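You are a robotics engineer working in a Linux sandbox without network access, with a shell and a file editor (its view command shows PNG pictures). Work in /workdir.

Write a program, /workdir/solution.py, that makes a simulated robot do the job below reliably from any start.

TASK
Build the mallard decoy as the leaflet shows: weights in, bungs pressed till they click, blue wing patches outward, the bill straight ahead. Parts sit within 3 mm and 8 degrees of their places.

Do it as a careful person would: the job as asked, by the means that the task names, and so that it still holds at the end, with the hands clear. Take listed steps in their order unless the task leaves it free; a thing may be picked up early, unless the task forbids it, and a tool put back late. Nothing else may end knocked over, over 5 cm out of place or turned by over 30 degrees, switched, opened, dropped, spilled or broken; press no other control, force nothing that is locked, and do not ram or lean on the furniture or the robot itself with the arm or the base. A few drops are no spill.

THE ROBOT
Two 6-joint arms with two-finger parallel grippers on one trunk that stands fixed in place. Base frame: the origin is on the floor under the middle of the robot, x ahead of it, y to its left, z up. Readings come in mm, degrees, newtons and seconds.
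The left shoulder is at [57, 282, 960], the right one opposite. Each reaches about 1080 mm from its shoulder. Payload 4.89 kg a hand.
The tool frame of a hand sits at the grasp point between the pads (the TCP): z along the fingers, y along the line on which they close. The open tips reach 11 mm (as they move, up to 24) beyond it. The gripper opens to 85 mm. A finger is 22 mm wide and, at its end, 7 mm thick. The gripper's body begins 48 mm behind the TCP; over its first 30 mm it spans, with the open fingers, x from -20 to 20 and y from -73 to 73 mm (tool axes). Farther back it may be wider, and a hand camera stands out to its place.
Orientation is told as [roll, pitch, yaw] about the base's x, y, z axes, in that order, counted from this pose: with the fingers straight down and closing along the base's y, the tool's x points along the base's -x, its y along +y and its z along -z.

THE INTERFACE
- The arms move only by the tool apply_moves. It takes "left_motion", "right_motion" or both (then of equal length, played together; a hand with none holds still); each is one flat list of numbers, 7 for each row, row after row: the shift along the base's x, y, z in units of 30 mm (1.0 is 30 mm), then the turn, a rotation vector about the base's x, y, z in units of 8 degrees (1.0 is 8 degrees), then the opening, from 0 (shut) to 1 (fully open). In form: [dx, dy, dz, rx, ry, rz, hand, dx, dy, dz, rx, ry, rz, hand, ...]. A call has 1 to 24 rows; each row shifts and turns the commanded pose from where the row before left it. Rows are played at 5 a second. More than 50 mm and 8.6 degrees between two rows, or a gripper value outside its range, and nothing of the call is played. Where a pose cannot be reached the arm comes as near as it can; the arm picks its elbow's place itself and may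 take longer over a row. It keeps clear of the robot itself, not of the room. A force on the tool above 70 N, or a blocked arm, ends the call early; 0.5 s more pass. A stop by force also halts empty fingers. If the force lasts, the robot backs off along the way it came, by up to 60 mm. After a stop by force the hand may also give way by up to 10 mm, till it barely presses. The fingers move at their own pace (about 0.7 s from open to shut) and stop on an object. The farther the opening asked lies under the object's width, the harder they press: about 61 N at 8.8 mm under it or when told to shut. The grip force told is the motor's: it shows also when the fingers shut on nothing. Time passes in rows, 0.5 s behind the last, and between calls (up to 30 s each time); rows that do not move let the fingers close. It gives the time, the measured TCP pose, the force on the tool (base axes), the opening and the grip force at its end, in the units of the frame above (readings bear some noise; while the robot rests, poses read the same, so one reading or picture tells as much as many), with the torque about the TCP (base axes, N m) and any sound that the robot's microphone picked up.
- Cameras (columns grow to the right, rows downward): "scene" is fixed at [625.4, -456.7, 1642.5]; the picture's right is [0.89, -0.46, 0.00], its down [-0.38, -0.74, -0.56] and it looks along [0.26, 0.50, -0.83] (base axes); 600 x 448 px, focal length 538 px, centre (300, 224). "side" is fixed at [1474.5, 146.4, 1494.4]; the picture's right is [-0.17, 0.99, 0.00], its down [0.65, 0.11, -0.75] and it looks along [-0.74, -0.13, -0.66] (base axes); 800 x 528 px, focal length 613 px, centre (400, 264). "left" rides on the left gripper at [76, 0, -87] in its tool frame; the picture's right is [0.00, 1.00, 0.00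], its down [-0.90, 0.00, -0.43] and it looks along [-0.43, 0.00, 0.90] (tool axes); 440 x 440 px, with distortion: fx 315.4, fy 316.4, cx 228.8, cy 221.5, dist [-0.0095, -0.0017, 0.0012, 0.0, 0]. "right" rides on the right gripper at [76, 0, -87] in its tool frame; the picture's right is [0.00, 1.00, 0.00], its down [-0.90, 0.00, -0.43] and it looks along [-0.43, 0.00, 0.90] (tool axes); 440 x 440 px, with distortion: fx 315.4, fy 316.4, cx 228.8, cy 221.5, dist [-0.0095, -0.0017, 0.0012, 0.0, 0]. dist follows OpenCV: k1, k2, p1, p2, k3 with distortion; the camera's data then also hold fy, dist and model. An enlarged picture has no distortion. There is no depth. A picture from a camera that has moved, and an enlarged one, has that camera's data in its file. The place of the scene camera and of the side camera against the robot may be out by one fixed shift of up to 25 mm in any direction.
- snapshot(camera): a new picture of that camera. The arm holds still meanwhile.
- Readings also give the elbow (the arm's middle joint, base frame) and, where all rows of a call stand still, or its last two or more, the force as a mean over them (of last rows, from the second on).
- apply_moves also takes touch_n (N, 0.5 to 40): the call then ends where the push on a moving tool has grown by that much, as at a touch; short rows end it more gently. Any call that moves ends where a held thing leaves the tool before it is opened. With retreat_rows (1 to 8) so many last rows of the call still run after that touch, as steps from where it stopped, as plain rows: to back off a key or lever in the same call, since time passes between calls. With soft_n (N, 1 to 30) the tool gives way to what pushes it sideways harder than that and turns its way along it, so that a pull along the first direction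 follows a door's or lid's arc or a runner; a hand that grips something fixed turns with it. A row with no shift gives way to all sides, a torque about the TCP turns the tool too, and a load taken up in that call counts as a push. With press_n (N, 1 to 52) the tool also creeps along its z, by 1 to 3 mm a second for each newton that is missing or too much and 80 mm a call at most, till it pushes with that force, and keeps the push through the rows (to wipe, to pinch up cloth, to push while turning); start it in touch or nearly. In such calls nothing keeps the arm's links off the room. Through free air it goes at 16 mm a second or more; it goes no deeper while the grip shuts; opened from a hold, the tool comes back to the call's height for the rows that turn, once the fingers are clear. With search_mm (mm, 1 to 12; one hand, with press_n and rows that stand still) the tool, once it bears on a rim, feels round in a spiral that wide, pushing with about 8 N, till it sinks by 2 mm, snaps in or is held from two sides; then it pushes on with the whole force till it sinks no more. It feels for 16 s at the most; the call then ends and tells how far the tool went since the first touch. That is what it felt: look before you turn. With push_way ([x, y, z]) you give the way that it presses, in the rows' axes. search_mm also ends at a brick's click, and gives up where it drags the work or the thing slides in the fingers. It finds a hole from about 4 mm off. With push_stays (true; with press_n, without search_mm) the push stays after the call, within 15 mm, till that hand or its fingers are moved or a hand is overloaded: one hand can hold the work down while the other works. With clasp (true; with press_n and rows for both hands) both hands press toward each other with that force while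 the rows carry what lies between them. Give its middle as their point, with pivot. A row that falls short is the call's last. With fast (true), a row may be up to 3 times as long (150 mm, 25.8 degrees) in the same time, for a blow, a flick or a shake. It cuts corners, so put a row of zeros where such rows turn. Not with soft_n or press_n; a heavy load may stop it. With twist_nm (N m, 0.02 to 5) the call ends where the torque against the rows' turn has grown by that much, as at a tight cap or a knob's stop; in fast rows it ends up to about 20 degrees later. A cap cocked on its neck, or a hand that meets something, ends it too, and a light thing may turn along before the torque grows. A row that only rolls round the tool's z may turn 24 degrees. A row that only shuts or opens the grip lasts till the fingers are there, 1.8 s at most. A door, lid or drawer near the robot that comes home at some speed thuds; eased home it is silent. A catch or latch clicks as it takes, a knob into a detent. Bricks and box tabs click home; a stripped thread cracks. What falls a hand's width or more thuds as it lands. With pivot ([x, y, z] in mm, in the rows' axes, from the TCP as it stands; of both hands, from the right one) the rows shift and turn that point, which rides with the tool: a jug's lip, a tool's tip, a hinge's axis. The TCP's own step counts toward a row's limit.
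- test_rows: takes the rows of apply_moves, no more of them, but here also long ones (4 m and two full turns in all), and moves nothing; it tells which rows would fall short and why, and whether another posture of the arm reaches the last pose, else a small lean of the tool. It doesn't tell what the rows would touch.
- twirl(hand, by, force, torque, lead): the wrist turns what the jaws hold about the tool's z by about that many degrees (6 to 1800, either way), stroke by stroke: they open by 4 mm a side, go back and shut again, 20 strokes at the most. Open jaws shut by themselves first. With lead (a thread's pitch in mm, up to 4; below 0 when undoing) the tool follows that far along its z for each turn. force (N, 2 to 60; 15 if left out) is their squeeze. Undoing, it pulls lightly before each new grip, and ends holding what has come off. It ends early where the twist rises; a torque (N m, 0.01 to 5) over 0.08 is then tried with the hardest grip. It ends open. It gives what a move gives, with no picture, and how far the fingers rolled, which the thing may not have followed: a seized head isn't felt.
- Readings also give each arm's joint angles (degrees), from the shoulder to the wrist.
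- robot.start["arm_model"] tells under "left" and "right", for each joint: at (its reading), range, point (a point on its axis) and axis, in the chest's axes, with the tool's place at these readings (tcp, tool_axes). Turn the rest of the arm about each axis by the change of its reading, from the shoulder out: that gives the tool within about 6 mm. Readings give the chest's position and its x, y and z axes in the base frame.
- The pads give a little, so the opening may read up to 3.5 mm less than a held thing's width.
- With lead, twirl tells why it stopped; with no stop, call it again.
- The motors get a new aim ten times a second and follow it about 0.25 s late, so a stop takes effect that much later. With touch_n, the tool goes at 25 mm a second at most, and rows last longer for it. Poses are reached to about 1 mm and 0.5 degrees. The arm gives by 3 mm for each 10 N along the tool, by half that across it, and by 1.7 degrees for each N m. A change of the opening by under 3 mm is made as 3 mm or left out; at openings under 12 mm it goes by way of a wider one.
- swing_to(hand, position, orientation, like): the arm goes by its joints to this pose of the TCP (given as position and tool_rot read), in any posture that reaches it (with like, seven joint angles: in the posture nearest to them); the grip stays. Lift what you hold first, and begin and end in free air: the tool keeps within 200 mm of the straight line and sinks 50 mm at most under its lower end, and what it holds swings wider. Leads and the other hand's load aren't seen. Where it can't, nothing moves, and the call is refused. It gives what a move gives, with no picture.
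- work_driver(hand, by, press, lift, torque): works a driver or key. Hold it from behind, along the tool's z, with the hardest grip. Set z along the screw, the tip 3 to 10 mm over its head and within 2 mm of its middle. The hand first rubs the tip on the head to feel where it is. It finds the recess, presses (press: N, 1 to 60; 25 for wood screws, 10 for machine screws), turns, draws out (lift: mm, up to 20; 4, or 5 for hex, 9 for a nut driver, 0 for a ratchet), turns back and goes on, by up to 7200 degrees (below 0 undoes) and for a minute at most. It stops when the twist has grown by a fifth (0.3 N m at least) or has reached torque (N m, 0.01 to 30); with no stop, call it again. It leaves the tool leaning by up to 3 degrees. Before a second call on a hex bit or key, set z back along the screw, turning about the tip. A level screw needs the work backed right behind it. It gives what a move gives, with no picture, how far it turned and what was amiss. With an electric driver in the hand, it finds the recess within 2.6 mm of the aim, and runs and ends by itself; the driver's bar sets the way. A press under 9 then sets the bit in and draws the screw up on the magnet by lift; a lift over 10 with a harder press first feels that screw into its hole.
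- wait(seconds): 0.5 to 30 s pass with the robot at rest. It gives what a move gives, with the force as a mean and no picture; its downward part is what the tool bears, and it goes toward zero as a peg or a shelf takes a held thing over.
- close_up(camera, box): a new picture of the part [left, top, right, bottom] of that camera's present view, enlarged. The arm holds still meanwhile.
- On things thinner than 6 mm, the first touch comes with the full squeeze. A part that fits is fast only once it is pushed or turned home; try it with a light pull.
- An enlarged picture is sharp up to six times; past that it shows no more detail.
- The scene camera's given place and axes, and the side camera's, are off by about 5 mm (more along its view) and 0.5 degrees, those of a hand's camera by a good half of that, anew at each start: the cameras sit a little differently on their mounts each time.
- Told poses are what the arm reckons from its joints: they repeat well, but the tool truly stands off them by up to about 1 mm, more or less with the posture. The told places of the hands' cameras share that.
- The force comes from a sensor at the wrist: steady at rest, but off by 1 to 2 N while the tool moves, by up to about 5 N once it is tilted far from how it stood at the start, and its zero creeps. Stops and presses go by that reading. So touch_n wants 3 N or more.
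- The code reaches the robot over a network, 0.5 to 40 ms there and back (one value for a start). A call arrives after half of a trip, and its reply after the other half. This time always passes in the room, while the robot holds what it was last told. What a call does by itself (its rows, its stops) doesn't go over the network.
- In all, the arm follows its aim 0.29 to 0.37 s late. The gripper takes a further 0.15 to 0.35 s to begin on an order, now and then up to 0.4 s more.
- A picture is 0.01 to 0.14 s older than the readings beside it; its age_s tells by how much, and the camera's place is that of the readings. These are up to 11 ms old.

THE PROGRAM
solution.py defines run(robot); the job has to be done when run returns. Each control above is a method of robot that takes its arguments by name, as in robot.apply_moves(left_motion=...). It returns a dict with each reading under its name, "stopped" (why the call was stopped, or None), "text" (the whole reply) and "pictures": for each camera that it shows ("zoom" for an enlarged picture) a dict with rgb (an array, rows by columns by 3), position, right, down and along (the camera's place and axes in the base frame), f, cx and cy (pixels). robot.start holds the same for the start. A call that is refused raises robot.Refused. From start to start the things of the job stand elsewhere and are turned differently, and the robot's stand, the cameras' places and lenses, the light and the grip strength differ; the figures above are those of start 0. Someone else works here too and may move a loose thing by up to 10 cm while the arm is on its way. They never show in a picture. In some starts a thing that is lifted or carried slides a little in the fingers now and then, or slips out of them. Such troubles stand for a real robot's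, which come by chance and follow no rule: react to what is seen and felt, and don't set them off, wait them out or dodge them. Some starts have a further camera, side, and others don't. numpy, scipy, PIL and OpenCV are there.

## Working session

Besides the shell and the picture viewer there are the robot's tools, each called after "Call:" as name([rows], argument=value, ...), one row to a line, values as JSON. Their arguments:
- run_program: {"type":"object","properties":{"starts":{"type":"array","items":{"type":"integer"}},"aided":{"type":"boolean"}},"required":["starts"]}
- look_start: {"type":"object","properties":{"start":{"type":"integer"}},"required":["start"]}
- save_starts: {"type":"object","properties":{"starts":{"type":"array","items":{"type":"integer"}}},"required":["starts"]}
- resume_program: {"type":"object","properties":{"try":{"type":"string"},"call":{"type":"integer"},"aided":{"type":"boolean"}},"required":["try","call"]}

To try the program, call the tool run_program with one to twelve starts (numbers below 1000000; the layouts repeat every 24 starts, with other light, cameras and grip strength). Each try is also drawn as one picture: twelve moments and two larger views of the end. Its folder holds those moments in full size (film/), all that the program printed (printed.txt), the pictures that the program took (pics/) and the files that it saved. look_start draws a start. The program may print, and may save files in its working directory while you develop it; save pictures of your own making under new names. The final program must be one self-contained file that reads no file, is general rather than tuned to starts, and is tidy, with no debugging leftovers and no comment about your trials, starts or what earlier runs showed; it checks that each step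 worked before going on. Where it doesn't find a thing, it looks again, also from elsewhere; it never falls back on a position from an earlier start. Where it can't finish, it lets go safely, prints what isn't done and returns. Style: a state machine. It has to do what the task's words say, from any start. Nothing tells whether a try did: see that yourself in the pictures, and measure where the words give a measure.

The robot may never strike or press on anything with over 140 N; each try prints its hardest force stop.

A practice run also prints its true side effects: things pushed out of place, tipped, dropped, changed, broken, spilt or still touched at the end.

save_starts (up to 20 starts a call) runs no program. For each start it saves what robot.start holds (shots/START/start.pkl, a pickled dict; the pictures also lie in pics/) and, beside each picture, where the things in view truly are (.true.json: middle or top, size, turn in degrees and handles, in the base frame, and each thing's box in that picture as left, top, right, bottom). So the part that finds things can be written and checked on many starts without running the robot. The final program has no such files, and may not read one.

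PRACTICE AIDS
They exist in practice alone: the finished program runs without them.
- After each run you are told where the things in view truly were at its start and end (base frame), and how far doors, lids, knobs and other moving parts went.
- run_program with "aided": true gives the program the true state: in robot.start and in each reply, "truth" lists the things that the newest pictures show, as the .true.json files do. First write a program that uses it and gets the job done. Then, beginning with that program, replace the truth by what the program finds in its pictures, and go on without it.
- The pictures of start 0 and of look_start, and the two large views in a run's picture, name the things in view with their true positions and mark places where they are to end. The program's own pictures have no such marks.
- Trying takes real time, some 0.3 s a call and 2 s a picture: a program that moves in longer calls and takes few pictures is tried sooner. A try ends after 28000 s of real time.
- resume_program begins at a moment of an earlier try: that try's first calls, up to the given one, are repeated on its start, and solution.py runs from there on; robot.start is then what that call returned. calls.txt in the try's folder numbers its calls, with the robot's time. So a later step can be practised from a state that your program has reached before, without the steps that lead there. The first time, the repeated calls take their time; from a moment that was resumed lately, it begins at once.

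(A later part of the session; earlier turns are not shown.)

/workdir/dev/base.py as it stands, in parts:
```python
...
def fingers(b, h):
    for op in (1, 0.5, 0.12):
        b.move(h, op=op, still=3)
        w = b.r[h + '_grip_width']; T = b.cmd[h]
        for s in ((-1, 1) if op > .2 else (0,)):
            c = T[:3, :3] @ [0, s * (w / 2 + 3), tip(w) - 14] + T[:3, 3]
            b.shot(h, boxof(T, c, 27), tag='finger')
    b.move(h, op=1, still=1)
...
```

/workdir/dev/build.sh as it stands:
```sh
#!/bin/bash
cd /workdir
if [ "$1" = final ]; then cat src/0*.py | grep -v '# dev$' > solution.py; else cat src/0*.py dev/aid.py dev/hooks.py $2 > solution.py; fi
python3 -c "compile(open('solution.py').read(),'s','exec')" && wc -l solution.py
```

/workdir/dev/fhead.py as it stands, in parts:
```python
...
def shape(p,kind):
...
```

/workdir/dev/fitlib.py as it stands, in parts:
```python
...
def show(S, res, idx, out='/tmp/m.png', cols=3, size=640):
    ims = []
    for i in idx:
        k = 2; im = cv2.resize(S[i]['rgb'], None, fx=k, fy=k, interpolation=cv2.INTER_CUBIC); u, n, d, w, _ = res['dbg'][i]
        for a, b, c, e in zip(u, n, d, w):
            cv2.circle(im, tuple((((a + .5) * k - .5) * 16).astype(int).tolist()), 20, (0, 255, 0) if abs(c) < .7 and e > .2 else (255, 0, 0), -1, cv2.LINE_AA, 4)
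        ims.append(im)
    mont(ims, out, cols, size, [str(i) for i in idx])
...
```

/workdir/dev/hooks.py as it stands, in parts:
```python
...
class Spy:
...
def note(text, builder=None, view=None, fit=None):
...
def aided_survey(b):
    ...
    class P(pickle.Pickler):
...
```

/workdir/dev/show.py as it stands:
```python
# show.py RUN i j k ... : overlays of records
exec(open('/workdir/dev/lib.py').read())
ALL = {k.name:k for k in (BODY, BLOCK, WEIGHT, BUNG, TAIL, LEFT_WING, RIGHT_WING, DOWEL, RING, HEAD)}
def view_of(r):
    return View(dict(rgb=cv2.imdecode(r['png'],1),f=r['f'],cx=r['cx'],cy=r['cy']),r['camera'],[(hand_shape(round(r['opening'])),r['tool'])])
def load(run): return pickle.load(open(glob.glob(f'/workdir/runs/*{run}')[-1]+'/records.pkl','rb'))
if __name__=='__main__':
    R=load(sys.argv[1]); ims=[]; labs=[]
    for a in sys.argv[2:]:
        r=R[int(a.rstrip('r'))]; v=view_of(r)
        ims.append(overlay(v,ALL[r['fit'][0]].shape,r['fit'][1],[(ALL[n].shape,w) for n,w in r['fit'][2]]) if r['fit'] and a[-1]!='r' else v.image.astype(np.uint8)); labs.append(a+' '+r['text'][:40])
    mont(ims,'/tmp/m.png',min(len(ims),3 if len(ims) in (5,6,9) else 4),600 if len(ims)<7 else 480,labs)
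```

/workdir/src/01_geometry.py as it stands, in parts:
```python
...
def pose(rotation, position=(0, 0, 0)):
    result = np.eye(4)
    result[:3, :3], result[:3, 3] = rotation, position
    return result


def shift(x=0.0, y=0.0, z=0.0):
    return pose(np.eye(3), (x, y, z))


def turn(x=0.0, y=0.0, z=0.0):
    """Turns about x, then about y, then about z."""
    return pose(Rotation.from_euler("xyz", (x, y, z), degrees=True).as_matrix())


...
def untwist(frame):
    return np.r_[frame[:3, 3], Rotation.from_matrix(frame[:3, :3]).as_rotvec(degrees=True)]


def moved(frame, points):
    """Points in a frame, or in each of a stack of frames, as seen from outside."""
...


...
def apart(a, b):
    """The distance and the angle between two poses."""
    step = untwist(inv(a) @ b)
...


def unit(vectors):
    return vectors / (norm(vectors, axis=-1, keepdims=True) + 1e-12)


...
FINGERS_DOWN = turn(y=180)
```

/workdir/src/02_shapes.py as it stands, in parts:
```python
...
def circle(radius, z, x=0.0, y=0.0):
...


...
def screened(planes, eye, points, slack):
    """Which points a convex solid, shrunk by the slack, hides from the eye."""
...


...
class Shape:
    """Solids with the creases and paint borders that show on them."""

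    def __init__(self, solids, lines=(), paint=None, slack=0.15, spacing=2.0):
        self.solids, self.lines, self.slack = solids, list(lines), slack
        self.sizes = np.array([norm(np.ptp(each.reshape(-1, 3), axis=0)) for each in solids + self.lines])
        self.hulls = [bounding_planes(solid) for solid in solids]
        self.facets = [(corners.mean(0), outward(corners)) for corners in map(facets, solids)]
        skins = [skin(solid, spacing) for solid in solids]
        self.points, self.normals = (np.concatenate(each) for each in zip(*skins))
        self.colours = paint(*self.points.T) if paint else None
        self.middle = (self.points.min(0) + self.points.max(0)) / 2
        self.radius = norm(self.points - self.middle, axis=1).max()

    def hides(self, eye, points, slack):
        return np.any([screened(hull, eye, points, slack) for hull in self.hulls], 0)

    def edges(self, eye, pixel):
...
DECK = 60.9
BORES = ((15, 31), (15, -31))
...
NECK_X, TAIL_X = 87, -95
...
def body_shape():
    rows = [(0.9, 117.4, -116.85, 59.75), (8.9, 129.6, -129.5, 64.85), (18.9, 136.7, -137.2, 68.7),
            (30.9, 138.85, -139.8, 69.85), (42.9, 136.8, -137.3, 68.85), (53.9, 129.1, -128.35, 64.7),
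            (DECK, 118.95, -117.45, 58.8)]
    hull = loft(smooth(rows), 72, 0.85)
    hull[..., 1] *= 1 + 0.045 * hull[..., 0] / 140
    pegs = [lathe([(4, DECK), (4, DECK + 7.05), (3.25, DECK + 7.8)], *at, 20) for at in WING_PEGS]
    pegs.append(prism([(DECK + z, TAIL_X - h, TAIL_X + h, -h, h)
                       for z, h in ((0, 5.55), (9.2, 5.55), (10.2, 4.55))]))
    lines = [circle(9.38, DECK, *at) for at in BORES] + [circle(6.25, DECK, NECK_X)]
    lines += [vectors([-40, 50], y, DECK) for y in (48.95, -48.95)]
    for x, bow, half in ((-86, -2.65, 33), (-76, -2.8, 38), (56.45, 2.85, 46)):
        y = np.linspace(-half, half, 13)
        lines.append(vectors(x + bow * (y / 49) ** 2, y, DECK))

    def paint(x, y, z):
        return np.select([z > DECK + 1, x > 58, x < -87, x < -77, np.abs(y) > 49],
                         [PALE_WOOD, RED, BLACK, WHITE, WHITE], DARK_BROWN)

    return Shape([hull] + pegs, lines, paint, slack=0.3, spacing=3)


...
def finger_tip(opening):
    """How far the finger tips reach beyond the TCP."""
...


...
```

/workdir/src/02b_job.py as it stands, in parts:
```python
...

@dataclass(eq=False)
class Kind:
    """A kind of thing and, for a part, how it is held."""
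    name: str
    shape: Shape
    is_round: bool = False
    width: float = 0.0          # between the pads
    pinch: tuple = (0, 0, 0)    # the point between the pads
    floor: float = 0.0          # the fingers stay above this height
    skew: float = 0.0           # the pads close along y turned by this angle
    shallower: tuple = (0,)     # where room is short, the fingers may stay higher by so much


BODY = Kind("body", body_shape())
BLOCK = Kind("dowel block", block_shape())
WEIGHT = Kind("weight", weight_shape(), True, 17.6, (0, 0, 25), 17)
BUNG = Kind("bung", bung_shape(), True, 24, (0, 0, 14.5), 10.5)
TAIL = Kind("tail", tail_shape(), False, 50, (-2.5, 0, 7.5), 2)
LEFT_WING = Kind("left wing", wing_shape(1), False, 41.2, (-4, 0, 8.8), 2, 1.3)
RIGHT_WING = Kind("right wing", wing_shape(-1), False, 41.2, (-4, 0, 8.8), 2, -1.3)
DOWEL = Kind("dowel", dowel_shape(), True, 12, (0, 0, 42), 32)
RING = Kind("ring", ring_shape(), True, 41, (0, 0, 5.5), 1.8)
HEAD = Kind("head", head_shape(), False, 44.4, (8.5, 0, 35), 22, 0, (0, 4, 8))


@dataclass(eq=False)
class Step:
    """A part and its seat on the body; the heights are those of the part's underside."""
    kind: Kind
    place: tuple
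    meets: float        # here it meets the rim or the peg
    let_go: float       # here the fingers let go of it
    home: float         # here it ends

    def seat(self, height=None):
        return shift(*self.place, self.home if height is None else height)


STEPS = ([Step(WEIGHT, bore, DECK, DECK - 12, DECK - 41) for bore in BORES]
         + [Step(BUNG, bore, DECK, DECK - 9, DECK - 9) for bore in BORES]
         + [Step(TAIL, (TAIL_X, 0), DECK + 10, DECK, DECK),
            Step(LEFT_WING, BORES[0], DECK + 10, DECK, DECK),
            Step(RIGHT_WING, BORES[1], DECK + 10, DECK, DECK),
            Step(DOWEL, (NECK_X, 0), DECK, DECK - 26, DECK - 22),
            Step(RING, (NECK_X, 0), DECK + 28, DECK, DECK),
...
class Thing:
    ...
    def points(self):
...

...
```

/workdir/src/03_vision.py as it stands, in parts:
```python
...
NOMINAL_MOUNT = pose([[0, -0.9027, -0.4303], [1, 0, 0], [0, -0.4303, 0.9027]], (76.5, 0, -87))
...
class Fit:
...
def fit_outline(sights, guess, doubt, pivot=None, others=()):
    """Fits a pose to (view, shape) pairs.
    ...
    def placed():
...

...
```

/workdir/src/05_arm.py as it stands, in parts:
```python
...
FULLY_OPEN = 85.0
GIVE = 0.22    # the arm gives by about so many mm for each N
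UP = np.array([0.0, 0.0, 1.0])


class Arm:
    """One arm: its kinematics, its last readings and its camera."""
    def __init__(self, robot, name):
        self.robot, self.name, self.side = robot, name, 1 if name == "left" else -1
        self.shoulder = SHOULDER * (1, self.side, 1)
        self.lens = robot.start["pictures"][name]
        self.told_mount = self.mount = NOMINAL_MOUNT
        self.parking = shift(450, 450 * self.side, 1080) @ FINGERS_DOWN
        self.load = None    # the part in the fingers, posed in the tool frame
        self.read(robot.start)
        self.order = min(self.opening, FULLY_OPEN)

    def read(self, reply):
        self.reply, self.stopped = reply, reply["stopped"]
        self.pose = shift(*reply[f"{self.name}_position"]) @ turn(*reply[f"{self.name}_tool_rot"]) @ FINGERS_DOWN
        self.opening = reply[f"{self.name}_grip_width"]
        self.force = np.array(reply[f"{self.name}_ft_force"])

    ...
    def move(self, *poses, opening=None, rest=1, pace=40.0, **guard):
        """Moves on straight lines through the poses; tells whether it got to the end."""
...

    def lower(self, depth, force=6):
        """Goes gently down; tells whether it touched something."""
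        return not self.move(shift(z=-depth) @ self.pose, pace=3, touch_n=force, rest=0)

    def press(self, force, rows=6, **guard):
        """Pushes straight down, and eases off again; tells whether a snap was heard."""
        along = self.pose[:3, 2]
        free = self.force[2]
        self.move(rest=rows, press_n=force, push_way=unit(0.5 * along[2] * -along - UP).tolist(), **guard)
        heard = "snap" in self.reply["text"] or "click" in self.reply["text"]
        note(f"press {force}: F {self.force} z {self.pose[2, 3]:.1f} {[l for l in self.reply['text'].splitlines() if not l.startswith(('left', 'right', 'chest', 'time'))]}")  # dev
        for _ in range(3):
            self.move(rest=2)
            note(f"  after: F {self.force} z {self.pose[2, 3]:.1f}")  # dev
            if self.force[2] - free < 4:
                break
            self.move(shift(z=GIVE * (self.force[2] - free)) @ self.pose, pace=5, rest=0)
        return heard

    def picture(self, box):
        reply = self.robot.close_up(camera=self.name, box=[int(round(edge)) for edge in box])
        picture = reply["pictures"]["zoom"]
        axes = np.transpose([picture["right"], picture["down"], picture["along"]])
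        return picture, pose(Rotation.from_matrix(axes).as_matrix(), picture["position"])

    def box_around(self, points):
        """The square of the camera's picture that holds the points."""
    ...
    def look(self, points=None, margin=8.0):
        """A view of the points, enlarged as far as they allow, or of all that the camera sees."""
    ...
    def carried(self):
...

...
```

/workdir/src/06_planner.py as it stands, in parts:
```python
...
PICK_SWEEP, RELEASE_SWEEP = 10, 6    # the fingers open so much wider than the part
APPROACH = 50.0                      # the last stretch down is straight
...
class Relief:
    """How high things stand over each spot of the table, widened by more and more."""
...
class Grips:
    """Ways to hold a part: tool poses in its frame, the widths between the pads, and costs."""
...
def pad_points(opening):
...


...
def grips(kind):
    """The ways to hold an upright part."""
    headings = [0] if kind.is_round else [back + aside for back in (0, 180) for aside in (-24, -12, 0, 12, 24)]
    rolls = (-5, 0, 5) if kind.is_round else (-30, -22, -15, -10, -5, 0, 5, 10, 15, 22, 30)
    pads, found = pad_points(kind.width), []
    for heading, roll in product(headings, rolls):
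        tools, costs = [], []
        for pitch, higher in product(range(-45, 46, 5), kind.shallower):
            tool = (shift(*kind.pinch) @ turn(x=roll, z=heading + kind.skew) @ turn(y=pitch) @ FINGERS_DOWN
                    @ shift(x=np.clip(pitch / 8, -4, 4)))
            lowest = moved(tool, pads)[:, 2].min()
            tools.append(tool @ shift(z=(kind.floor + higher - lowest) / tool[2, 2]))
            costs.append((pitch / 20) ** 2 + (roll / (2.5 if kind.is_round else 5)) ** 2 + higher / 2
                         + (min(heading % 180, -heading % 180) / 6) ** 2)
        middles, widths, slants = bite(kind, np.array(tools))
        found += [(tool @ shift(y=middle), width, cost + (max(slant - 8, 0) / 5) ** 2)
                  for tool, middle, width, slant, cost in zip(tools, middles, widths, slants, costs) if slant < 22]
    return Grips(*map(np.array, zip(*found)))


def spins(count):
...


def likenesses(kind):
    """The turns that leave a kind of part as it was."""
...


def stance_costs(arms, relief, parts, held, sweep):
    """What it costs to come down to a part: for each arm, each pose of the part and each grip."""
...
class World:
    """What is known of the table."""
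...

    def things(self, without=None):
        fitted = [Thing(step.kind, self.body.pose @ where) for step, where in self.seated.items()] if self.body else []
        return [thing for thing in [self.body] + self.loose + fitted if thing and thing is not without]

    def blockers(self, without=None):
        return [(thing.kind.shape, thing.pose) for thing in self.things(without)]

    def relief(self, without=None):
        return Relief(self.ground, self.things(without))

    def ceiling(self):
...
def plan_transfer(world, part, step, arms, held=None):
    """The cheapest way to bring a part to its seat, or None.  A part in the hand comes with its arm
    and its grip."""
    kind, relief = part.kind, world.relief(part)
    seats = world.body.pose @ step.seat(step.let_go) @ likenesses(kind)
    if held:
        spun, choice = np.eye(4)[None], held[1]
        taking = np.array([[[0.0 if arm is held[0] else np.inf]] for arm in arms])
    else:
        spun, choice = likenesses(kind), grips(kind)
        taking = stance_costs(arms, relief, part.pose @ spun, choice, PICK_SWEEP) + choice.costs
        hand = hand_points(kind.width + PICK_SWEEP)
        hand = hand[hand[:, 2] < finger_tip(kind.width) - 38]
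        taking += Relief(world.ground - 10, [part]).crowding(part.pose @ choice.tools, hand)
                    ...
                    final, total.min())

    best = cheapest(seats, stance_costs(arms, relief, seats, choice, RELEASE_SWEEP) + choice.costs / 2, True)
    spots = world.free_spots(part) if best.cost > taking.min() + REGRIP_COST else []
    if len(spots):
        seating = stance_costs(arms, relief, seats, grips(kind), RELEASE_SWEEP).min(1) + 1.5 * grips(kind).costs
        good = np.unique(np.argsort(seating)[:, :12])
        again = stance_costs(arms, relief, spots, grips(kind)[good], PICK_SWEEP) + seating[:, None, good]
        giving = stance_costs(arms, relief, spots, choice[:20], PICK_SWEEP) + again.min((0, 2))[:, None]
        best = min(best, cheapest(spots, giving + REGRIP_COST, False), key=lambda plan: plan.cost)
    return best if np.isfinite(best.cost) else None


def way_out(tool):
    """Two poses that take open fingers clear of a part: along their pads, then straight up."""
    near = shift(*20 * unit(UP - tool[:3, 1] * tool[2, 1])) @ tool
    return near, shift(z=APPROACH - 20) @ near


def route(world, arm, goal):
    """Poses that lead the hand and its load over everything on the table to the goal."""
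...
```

View /tmp/m.png

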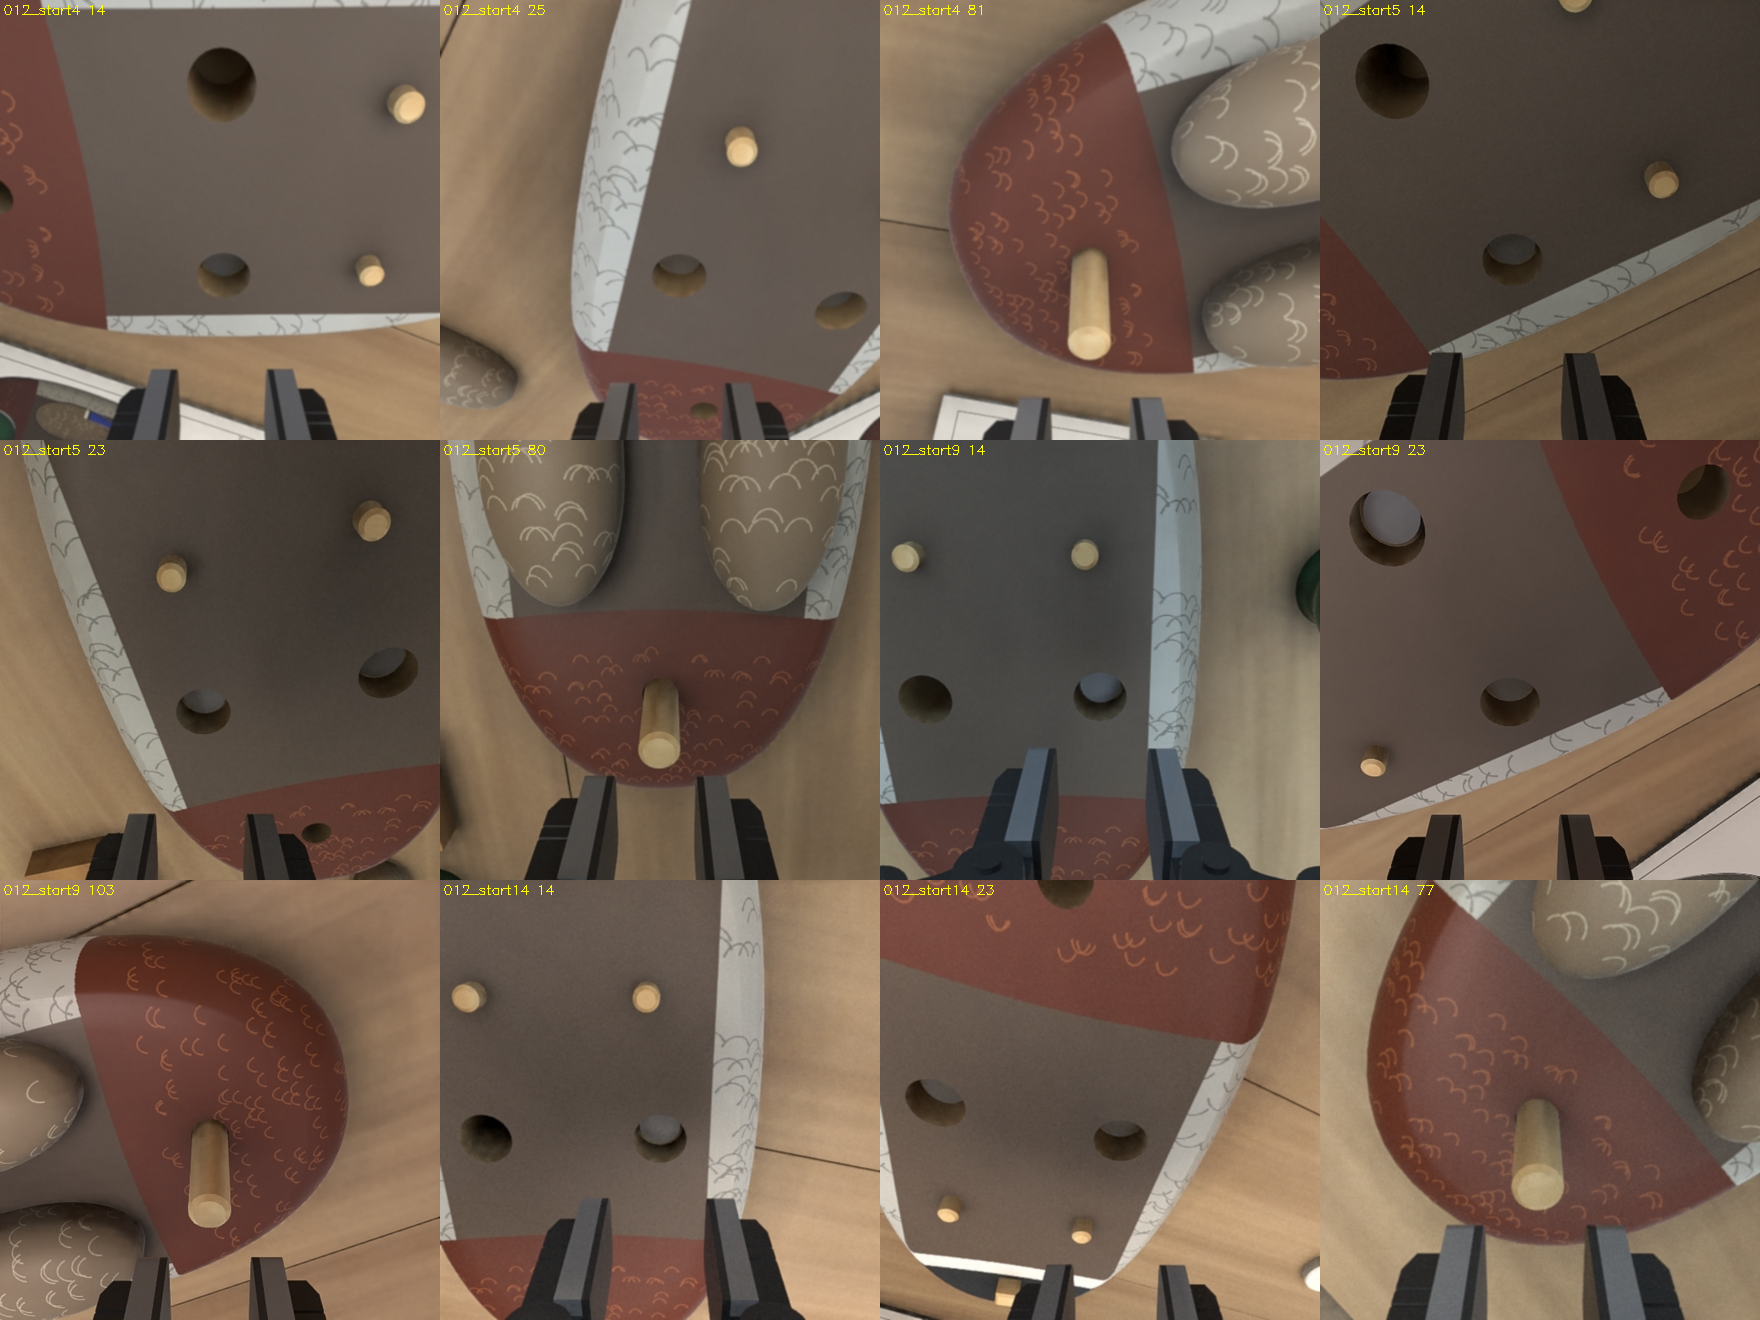

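```bash
cd /workdir; python3 - <<'E'
p='src/02_shapes.py'; s=open(p).read()
s=s.replace('''    """Solids with the creases and paint borders that show on them."""

    def __init__(self, solids, lines=(), paint=None, slack=0.15, spacing=2.0):
        self.solids, self.lines, self.slack = solids, list(lines), slack
''','''    """Solids with the creases and paint borders that show on them, and the mouths of their bores."""

    def __init__(self, solids, lines=(), paint=None, slack=0.15, spacing=2.0, mouths=()):
        self.solids, self.lines, self.slack, self.mouths = solids, list(lines), slack, mouths
''')
s=s.replace('''        return np.any([screened(hull, eye, points, slack) for hull in self.hulls], 0)
''','''        hidden = np.any([screened(hull, eye, points, slack) for hull in self.hulls], 0)
        for middle, radius in self.mouths:
            crossing = eye + (points - eye) * (middle[2] - eye[2]) / (points[:, 2:] - eye[2])
            hidden &= norm(crossing - middle, axis=1) > radius
        return hidden
''')
s=s.replace("    return Shape([hull] + pegs, lines, paint, slack=0.3, spacing=3)","    return Shape([hull] + pegs, lines, paint, 0.3, 3, [(np.r_[at, DECK], 8.3) for at in BORES])")
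open(p,'w').write(s)

p='src/02b_job.py'; s=open(p).read()
a=s.index("@dataclass(eq=False)\nclass Step"); b=s.index("@dataclass(eq=False)\nclass Thing")
s=s[:a]+'''@dataclass(eq=False)
class Step:
    """A part and its seat on the body; the heights are those of the part's underside."""
    kind: Kind
    place: tuple
    meets: float        # here it meets the rim or the peg
    let_go: float       # here the fingers let go of it
    home: float         # here it ends
    tight: bool = False
    clicks: bool = False

    def seat(self, height=None):
        return shift(*self.place, self.home if height is None else height)


STEPS = ([Step(WEIGHT, bore, DECK, DECK - 12, DECK - 41) for bore in BORES]
         + [Step(BUNG, bore, DECK, DECK - 9, DECK - 9, tight=True, clicks=True) for bore in BORES]
         + [Step(TAIL, (TAIL_X, 0), DECK + 10, DECK, DECK),
            Step(LEFT_WING, BORES[0], DECK + 10, DECK, DECK),
            Step(RIGHT_WING, BORES[1], DECK + 10, DECK, DECK),
            Step(DOWEL, (NECK_X, 0), DECK, DECK - 22, DECK - 22, tight=True),
            Step(RING, (NECK_X, 0), DECK + 28, DECK, DECK),
            Step(HEAD, (NECK_X, 0), DECK + 28, DECK + 9, DECK + 9)])


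@lru_cache(maxsize=None)
def assembly(steps):
    """The body's shape with the parts of these steps in their seats."""
    solids, lines = list(BODY.shape.solids), list(BODY.shape.lines)
    for step in steps:
        solids += [moved(step.seat(), solid) for solid in step.kind.shape.solids]
        lines += [moved(step.seat(), line) for line in step.kind.shape.lines]
    return Shape(solids, lines, slack=0.3, spacing=20)


'''+s[b:]
open(p,'w').write(s)

p='src/05_arm.py'; s=open(p).read()
a=s.index("    def lower(self"); b=s.index("    def picture(self")
s=s[:a]+'''    def lower(self, depth, force=6):
        """Goes gently down; tells whether it touched something."""
        self.unloaded = self.force[2]
        return not self.move(shift(z=-depth) @ self.pose, pace=3, touch_n=force, rest=0)

    def press(self, forces, depth):
        """Pushes down with one force after the other, giving way to the sides, till a click is heard
        or the tool stands still at about that depth; then eases off."""
        clicks, floor = self.clicks, self.pose[2, 3] - depth
        for force in forces:
            before = self.pose[2, 3]
            self.move(rest=6, press_n=force, push_way=DOWN, soft_n=1.5)
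            note(f"press {force}: F {self.force} above floor {self.pose[2, 3] - floor:.1f} {self.stopped}")  # dev
            if self.clicks > clicks or self.stopped or before - 0.4 < self.pose[2, 3] < floor + 1:
                break
        self.ease()

    def feel_for_hole(self):
        self.move(rest=4, press_n=12, push_way=DOWN, search_mm=3)
        note(f"search: F {self.force} {self.stopped} {[l for l in self.reply['text'].splitlines() if not l.startswith(('left', 'right', 'chest', 'time'))]}")  # dev
        self.ease()

    def ease(self):
        self.move(rest=8, press_n=float(np.clip(self.unloaded + 3, 1, 10)), push_way=DOWN, soft_n=1.5)

'''+s[b:]
s=s.replace('GIVE = 0.22    # the arm gives by about so many mm for each N\n','').replace("UP = np.array([0.0, 0.0, 1.0])\n","UP, DOWN = np.array([0.0, 0.0, 1.0]), [0, 0, -1]\n")
s=s.replace("""        self.read(robot.start)
""","""        self.clicks = 0
        self.unloaded = 0.0    # the upward force that was read before the last touch
        self.read(robot.start)
""")
s=s.replace("""        self.reply, self.stopped = reply, reply["stopped"]
""","""        self.reply = reply  # dev
        self.stopped = reply["stopped"]
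        self.clicks += any(line.startswith("heard") and ("snap" in line or "click" in line)
                           for line in reply["text"].splitlines())
""")
open(p,'w').write(s)

p='src/06_planner.py'; s=open(p).read()
s=s.replace('''    def things(self, without=None):
        fitted = [Thing(step.kind, self.body.pose @ where) for step, where in self.seated.items()] if self.body else []
        return [thing for thing in [self.body] + self.loose + fitted if thing and thing is not without]

    def blockers(self, without=None):
        return [(thing.kind.shape, thing.pose) for thing in self.things(without)]

    def relief(self, without=None):
        return Relief(self.ground, self.things(without))
''','''    def things(self, *without):
        """All things but the named ones; a seated part is named by its step."""
        fitted = [Thing(step.kind, self.body.pose @ where) for step, where in self.seated.items() if step not in without]
        return [thing for thing in [self.body] + self.loose if thing and thing not in without] + fitted

    def blockers(self, *without):
        return [(thing.kind.shape, thing.pose) for thing in self.things(*without)]

    def relief(self, *without):
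        return Relief(self.ground, self.things(*without))
''')
s=s.replace('''    seats = world.body.pose @ step.seat(step.let_go) @ likenesses(kind)
''','''    slack = shift(z=1.5 if held else 0)
    seats = slack @ world.body.pose @ step.seat(step.let_go) @ likenesses(kind)
''')
s=s.replace("giving = stance_costs(arms, relief, spots, choice[:20], PICK_SWEEP)","giving = stance_costs(arms, relief, slack @ spots, choice[:20], PICK_SWEEP)")
s=s.replace('''def way_out(tool):''','''def plan_press(world, part, step, arms):
    """The arm, and the pose in the part's frame, for pressing on it with shut finger tips."""
    top = part.kind.shape.points[:, 2].max()
    pitches = np.arange(-45, 46, 5)
    tools = np.array([shift(z=top + 4.9) @ turn(y=pitch) @ FINGERS_DOWN
                      @ shift(x=6.08 * np.sign(pitch), z=4.9 - finger_tip(0)) for pitch in pitches])
    seats = world.body.pose @ step.seat(step.let_go) @ spins(24)
    costs = stance_costs(arms, world.relief(part), seats, Grips(tools, 0 * pitches, 0 * pitches), 0) + np.abs(pitches) / 10
    arm, spin, tool = np.unravel_index(costs.argmin(), costs.shape)
    return (arms[arm], spins(24)[spin] @ tools[tool]) if np.isfinite(costs.min()) else None


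def way_out(tool):''')
open(p,'w').write(s)
E
cat > src/07_machine.py <<'E'


# ---------------------------------------------------------------------------------- the state machine

class State(Enum):
    CALIBRATE = auto()
    SURVEY = auto()
    PLAN = auto()
    FETCH = auto()
    GRASP = auto()
    CARRY = auto()
    SET_DOWN = auto()
    ALIGN = auto()
    SEAT = auto()
    CHECK = auto()
    PRESS = auto()
    INSPECT = auto()
    FINISH = auto()
    GIVE_UP = auto()
    END = auto()


MOST_VISITS = 8    # to any one state within one step
LIGHT_PUSH, FIRM_PUSH = [12], [12, 24, 32, 40, 46, 52, 52]
SQUARE_ON = pose([[0, -1, 0], [-1, 0, 0], [0, 0, -1]])    # a camera that looks straight down


class Builder:
    """Each state is the method of its name, and returns the next state."""

    def __init__(self, robot):
        self.robot = robot
        self.arms = [Arm(robot, "left"), Arm(robot, "right")]
        self.world = World(740.0)
        self.steps = list(STEPS)    # those that are still to do
        self.job = None             # the plan that is being carried out
        self.arm = None             # the arm at work
        self.placed = None          # the part that was last left on its seat
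        self.needs_click = False
        self.visits = Counter()

    def run(self, state=State.CALIBRATE):
        while state is not State.END:
            self.visits[len(self.steps), state] += 1
            if self.visits[len(self.steps), state] > MOST_VISITS:
                state = State.GIVE_UP
            note(f"== {state.name} {self.steps[0].kind.name if self.steps else ''}", self)  # dev
            state = getattr(self, state.name.lower())()

    # ------------------------------------------------------------------ moves and looks

    def travel(self, arm, goal, opening=None):
        for other in self.arms:
            if other is not arm and apart(other.pose, other.parking)[0] > 20:
                other.move(*route(self.world, other, other.parking))
        self.arm = arm
        return arm.move(*route(self.world, arm, goal), opening=opening, rest=2)

    def holds(self):
        if self.arm.load and self.arm.opening < self.job.width - 6:
            note(f"LOST: {self.arm.opening} at {self.arm.pose[:3, 3]}")  # dev
            self.arm.load = None
        return self.arm.load is not None

    def let_go(self):
        """Opens the fingers and takes them clear; returns the part as it was left."""
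        arm = self.arm
        part, arm.load = arm.carried(), None
        arm.move(opening=arm.opening + RELEASE_SWEEP, rest=2)
        arm.move(*way_out(arm.pose), pace=15, rest=2)
        return part

    def look_at_seat(self, reach):
        arm, seat = self.arm, self.world.body.pose @ self.steps[0].seat(DECK)
        around_seat = moved(seat, circle(reach, 0))
        return arm.look(np.r_[around_seat, arm.carried().points()] if arm.load else around_seat)

    def measure_load(self, view):
        """Fits the held part, also where it has slid in the fingers."""
        arm, part = self.arm, self.arm.carried()
        pivot = arm.pose @ shift(z=finger_tip(arm.opening) - 6)
        snug, slid = (fit_outline([(view, part.kind.shape)], part.pose, doubt, pivot, self.world.blockers())
                      for doubt in ((0.5, 0.4, 0.5, 1.0, 1.0, 1.5), (3, 0.5, 3, 3, 10, 4)))
        fit = slid if slid.support > snug.support + 0.1 else snug
        note(f"load: snug {snug.support:.2f} {untwist(inv(pivot) @ snug.pose @ inv(part.pose) @ pivot)} slid {slid.support:.2f} {untwist(inv(pivot) @ slid.pose @ inv(part.pose) @ pivot)} n {fit.count}", view=view, fit=(part.kind, fit.pose, self.world.blockers()))  # dev
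        arm.load.pose = inv(arm.pose) @ fit.pose

    def measure_body(self, view, doubt, *others):
        """Fits the body, with the parts that sit fast in it; tells whether it is there."""
        body, fast = self.world.body, tuple(step for step in self.world.seated if step.tight)
        others = self.world.blockers(body, *fast) + [(thing.kind.shape, thing.pose) for thing in others]
        guess = shift(*body.pose[:2, 3], self.world.table) @ turn(z=heading(body.pose))
        pivot = guess @ (self.steps[0].seat(DECK) if self.steps else shift(z=DECK))
        fit = fit_outline([(view, assembly(fast))], guess, (doubt, doubt, 0.5, 0.1, 0.1, doubt / 2), pivot, others)
        note(f"body: {fit.support:.2f} n {fit.count} {untwist(inv(pivot) @ fit.pose @ inv(guess) @ pivot)}", view=view, fit=(BODY, fit.pose, others))  # dev
        if fit.support > 0.45:
            body.pose = fit.pose
        return fit.support > 0.45

    def measure_seated(self, view, step, guess):
        """The pose on the body of a part that should be near the guess, or None."""
        body, kind = self.world.body.pose, step.kind
        doubt = (0.7, 0.7, 1.5, 1, 1, 0) if kind.is_round else (1, 1, 1.5, 1, 1, 3)
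        fit = fit_outline([(view, kind.shape)], body @ guess, doubt, None, self.world.blockers(step))
        note(f"seated: {fit.support:.2f} n {fit.count} {untwist(inv(body @ step.seat()) @ fit.pose)}", view=view, fit=(kind, fit.pose, self.world.blockers(step)))  # dev
        return inv(body) @ fit.pose if fit.support > 0.4 and fit.count > 10 else None

    def over_seat(self, height):
        """The tool pose that holds the load over its seat, its underside at this height."""
        arm, body = self.arm, self.world.body.pose
        spin = heading(inv(body) @ arm.carried().pose) if arm.load.kind.is_round else 0
        return body @ self.steps[0].seat(height) @ turn(z=spin) @ inv(arm.load.pose)

    def load_height(self):
        return (inv(self.world.body.pose) @ self.arm.carried().pose)[2, 3]

    # ------------------------------------------------------------------ states

    def calibrate(self):
        for arm in self.arms:
            ok = arm.calibrate()
            note(f"calibrated {ok} {untwist(inv(arm.told_mount) @ arm.mount)} told {untwist(inv(NOMINAL_MOUNT) @ arm.told_mount)}")  # dev
        return State.SURVEY

    def survey(self):
        views = []
        for arm in self.arms:
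            for y, spin in ((400, -8), (230, -18), (60, -30)):
                camera = shift(860, arm.side * y, 1190) @ turn(z=arm.side * spin) @ SQUARE_ON
                self.travel(arm, camera @ inv(arm.mount))
                views.append(arm.look())
                note("survey", view=views[-1])  # dev
        aided_survey(self)  # dev
        self.arm = self.job.arm if self.job else self.arm
        return State.CARRY if self.arm.load else State.PLAN

    def plan(self):
        if not self.steps:
            return State.INSPECT
        step = self.steps[0]
        plans = [plan_transfer(self.world, part, step, self.arms) for part in self.world.loose if part.kind is step.kind]
        plans = [plan for plan in plans if plan]
        if not plans:
            return State.SURVEY
        self.job = min(plans, key=lambda plan: plan.cost)
        note(f"plan {self.job.arm.name} final {self.job.final} cost {self.job.cost:.1f} part {untwist(self.job.part.pose)} grip {untwist(self.job.grip @ inv(FINGERS_DOWN))}")  # dev
        return State.FETCH

    def fetch(self):
        arm, part = self.job.arm, self.job.part
        self.travel(arm, way_out(part.pose @ self.job.grip)[1], self.job.width + PICK_SWEEP)
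        view = arm.look(part.points(), margin=14)
        doubt = (5, 5, 1.5, 0.2, 0.2, 0 if part.kind.is_round else 5)
        fit = fit_outline([(view, part.kind.shape)], part.pose, doubt, shift(*part.middle()), self.world.blockers(part))
        note(f"fetch: {fit.support:.2f} n {fit.count} {untwist(inv(part.pose) @ fit.pose)}", view=view, fit=(part.kind, fit.pose, self.world.blockers(part)))  # dev
        if fit.support < 0.45:
            return State.SURVEY
        distance, angle = apart(part.pose, fit.pose)
        part.pose = fit.pose
        return State.PLAN if distance > 4 or angle > 4 else State.GRASP

    def grasp(self):
        arm, part = self.arm, self.job.part
        tool = part.pose @ self.job.grip
        near, hover = way_out(tool)
        if arm.move(hover, near, tool, pace=10, touch_n=6, rest=2):
            note(f"at grasp: off {untwist(inv(tool) @ arm.pose)} force {arm.force}")  # dev
            grip = inv(part.pose) @ arm.pose
            arm.move(opening=0)
            note(f"shut: {arm.opening} of {self.job.width:.1f} force {arm.force} {untwist(inv(tool) @ arm.pose)}")  # dev
            if abs(arm.opening - self.job.width) < 3.5:
                self.world.loose.remove(part)
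                arm.load = Thing(part.kind, inv(grip))
                arm.move(shift(z=APPROACH) @ arm.pose, pace=15, rest=2)
                return State.CARRY
            arm.move(opening=self.job.width + PICK_SWEEP)
        note(f"grasp failed: {arm.stopped}")  # dev
        arm.move(*way_out(arm.pose), pace=15)
        return State.PLAN

    def carry(self):
        arm, step = self.arm, self.steps[0]
        if not self.holds():
            return State.SURVEY
        self.measure_load(arm.look(arm.carried().points()))
        grip = Grips(inv(arm.load.pose)[None], np.array([arm.opening]), np.zeros(1))
        plan = plan_transfer(self.world, arm.carried(), step, self.arms, (arm, grip))
        if not plan:
            return State.GIVE_UP
        self.job = plan
        lift = step.meets - step.let_go + 35 if plan.final else 35
        self.travel(arm, shift(z=lift) @ plan.goal @ plan.grip)
        note(f"carried: {arm.stopped} {arm.opening}")  # dev
        if not self.holds():
            return State.SURVEY
        return State.ALIGN if plan.final else State.SET_DOWN

    def set_down(self):
        arm, goal = self.arm, self.job.goal @ self.job.grip @ self.arm.load.pose
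        self.measure_load(arm.look(arm.carried().points()))
        arm.move(shift(z=15) @ goal @ inv(arm.load.pose), pace=15, rest=2)
        touched = arm.lower(20, 4)
        note(f"set down: {touched} {untwist(arm.carried().pose)}")  # dev
        if not self.holds():
            return State.SURVEY
        self.world.loose.append(self.let_go())
        return State.PLAN

    def align(self):
        arm, step, held = self.arm, self.steps[0], self.arm.load.pose
        view = arm.look()
        self.measure_load(view)
        if not self.measure_body(view, 4, arm.carried()):
            return State.SURVEY
        for _ in range(3):
            distance, angle = apart(held, arm.load.pose)
            if distance > 3 or angle > 5:
                return State.CARRY
            arm.move(self.over_seat(step.meets + 7), pace=15, rest=2)
            if not self.holds():
                return State.SURVEY
            view = self.look_at_seat(45)
            self.measure_load(view)
            if not self.measure_body(view, 1, arm.carried()):
                return State.SURVEY
            distance, angle = apart(arm.pose, self.over_seat(step.meets + 7))
            note(f"align off {distance:.2f} {angle:.2f}")  # dev
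            if distance < 1.5 and angle < 2:
                return State.SEAT
        return State.CARRY

    def seat(self):
        arm, step, clicks = self.arm, self.steps[0], self.arm.clicks
        arm.move(self.over_seat(step.meets + 3), rest=2)
        note(f"over: {untwist(inv(self.world.body.pose @ step.seat(DECK)) @ arm.carried().pose)}")  # dev
        touched = arm.lower(self.load_height() - step.let_go + 2.5)
        note(f"seat: touched {touched} height {self.load_height() - DECK:.2f} want {step.let_go - DECK:.1f} F {arm.force}")  # dev
        if not self.holds():
            return State.SURVEY
        if self.load_height() > step.let_go + 1.2:
            arm.press(LIGHT_PUSH, 0)
        if self.load_height() > step.meets - 1:
            arm.feel_for_hole()
        if step.tight and self.load_height() < step.meets - 1 and arm.clicks == clicks:
            arm.press(FIRM_PUSH[1:], np.inf if step.clicks else self.load_height() - step.let_go)
        if not self.holds():
            return State.SURVEY
        view = self.look_at_seat(45)
        self.measure_load(view)
        found = self.measure_body(view, 1, arm.carried())
        note(f"seated at {untwist(inv(self.world.body.pose @ step.seat(DECK)) @ arm.carried().pose)}")  # dev
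        if not found or self.load_height() > (step.meets - 3 if step.tight else step.let_go + 2):
            arm.move(shift(z=step.meets + 20 - self.load_height()) @ arm.pose, pace=10)
            return State.CARRY if found else State.SURVEY
        self.placed = self.let_go()
        self.needs_click = step.clicks and arm.clicks == clicks
        return State.CHECK

    def check(self):
        step = self.steps[0]
        view = self.look_at_seat(70)
        left_at = inv(self.world.body.pose) @ self.placed.pose
        if not self.measure_body(view, 1.5, self.placed):
            return State.SURVEY
        where = self.measure_seated(view, step, step.seat(left_at[2, 3] if step.tight else None))
        if where is None:
            return State.SURVEY
        self.placed.pose = self.world.body.pose @ where
        if step.is_met(where) and not self.needs_click:
            self.world.seated[self.steps.pop(0)] = where
            return State.PLAN
        if step.tight:
            return State.PRESS
        self.world.loose.append(self.placed)
        return State.PLAN

    def press(self):
        step, part = self.steps[0], self.placed
        height = (inv(self.world.body.pose) @ part.pose)[2, 3]
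        self.world.loose.append(part)
        plan = plan_press(self.world, part, step, self.arms)
        if not plan:
            return State.GIVE_UP
        arm, tool = plan
        self.travel(arm, self.world.body.pose @ step.seat(height + 35) @ tool, 0)
        self.world.loose.remove(part)
        if not self.measure_body(self.look_at_seat(70), 2, part):
            return State.SURVEY
        arm.move(self.world.body.pose @ step.seat(height + 5) @ tool, pace=15, rest=2)
        arm.lower(height - step.home + 8)
        arm.press(FIRM_PUSH, np.inf)
        part.pose = self.world.body.pose @ step.seat((inv(self.world.body.pose) @ arm.pose @ inv(tool))[2, 3])
        note(f"pressed to {untwist(inv(self.world.body.pose @ step.seat(DECK)) @ arm.pose @ inv(tool))}")  # dev
        self.needs_click = False
        arm.move(shift(z=APPROACH) @ arm.pose, opening=40, pace=15, rest=2)
        return State.CHECK

    def inspect(self):
        body = self.world.body
        arm = self.arms[0] if body.pose[1, 3] > 0 else self.arms[1]
        camera = shift(*body.pose[:2, 3], self.world.table + 400) @ turn(z=-25 * arm.side) @ SQUARE_ON
        self.travel(arm, camera @ inv(arm.mount), FULLY_OPEN)
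        view = arm.look(body.points(), margin=25)
        self.measure_body(view, 2)
        for step in STEPS:
            if not step.kind.is_round:
                where = self.measure_seated(view, step, self.world.seated[step])
                note(f"{step.kind.name}: {where is not None and step.is_met(where)}")  # dev
        return State.FINISH

    def finish(self):
        for arm in self.arms:
            self.travel(arm, arm.parking)
        print("The decoy is built.")
        return State.END

    def give_up(self):
        print("Not done:", ", ".join(step.kind.name for step in self.steps))
        return State.END


def run(robot):
    Builder(robot).run()
E
python3 - <<'E'
p='/workdir/src/02b_job.py'; s=open(p).read()
s=s.replace('''        return shift(*self.place, self.home if height is None else height)
''','''        return shift(*self.place, self.home if height is None else height)

    def is_met(self, where):
        """Tells whether a part with this pose on the body sits as it should."""
        off = inv(self.seat()) @ where
        middle = self.kind.shape.middle
        angle = tilt(off) if self.kind.is_round else norm(untwist(off)[3:])
        return norm(moved(off, middle) - middle) < 2.2 and off[2, 3] < (1.3 if self.tight else 2) and angle < 5
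''')
open(p,'w').write(s)
p='/workdir/src/01_geometry.py'; s=open(p).read()
s=s.replace('''def unit(vectors):''','''def heading(frame):
    return np.degrees(np.arctan2(frame[1, 0], frame[0, 0]))


def tilt(frame):
    return np.degrees(np.arccos(np.clip(frame[..., 2, 2], -1, 1)))


def unit(vectors):''')
open(p,'w').write(s)
p='/workdir/src/06_planner.py'; s=open(p).read()
s=s.replace("""    headings = [0] if""","""    swivels = [0] if""").replace("for heading, roll in product(headings, rolls)","for swivel, roll in product(swivels, rolls)").replace("z=heading + kind.skew","z=swivel + kind.skew").replace("min(heading % 180, -heading % 180)","min(swivel % 180, -swivel % 180)")
open(p,'w').write(s)
E
grep -n "heading" src/06_planner.py; dev/build.sh dev
OMP_NUM_THREADS=1 python3 - <<'E'
exec(open('/workdir/dev/show.py').read().split("if __name__")[0])
# pressing tools: lowest point must be over the axis
for pitch in (-30,0,30):
    T=shift(z=19+4.9)@turn(y=pitch)@FINGERS_DOWN@shift(x=6.08*np.sign(pitch),z=4.9-finger_tip(0)); P=moved(T,pad_points(0)); print(pitch,P[P[:,2].argmin()])
for run in ('012_start4','012_start5','012_start9','012_start14'):
    R=load(run)
    for i,r in enumerate(R):
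        if r['text'].startswith('check') and r['fit'][0] in ('weight',):
            v=view_of(r); others=[(ALL[n].shape,w) for n,w in r['fit'][2] if n!='weight']; B=others[0][1]
            for st in STEPS[:2]:
                f=fit_outline([(v,WEIGHT.shape)],B@st.seat(),(.7,.7,1.5,1,1,0),None,others); print(run,i,round(f.support,2),f.count,untwist(inv(B@st.seat())@f.pose))
E
```

```text
1446 solution.py
-30 [ 0.  0. 19.]
0 [-6.08  0.   19.  ]
30 [ 0.  0. 19.]
012_start4 14 0.67 36 [-0.02 -0.09 -0.29  0.03 -0.02 -0.  ]
012_start4 14 0.33 66 [ 0.25  0.31  0.5  -0.3   0.25  0.  ]
012_start4 25 0.96 26 [ 0.01 -0.11 -0.29  0.06  0.03 -0.  ]
012_start4 25 0.63 35 [-0.07 -0.09 -0.29  0.11 -0.02 -0.  ]
012_start5 14 0.59 46 [ 0.1   0.09  0.41 -0.11  0.11  0.  ]
012_start5 14 0.15 61 [ 0.04 -0.12 -0.    0.11  0.04 -0.  ]
012_start5 23 0.6 35 [-0.01  0.21  0.21 -0.2   0.01  0.  ]
012_start5 23 0.58 38 [ 0.08  0.28 -0.07 -0.27  0.05  0.  ]
012_start9 14 0.5 42 [-0.22  0.18 -0.52 -0.19 -0.2   0.  ]
012_start9 14 0.08 40 [ 0.07 -0.02  0.18  0.02  0.06 -0.  ]
012_start9 23 0.84 58 [-0.34  0.29  0.19 -0.27 -0.27  0.  ]
012_start9 23 0.55 38 [ 0.09  0.15 -0.57 -0.09  0.06  0.  ]
012_start14 14 0.59 41 [-0.3  -0.07 -0.64  0.05 -0.24 -0.  ]
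012_start14 14 0.42 36 [-0.    0.08 -0.17 -0.08 -0.    0.  ]
012_start14 23 0.94 31 [-0.08 -0.    0.32 -0.03 -0.15  0.  ]
012_start14 23 0.9 30 [ 0.01  0.15 -0.2  -0.1  -0.07  0.  ]
```

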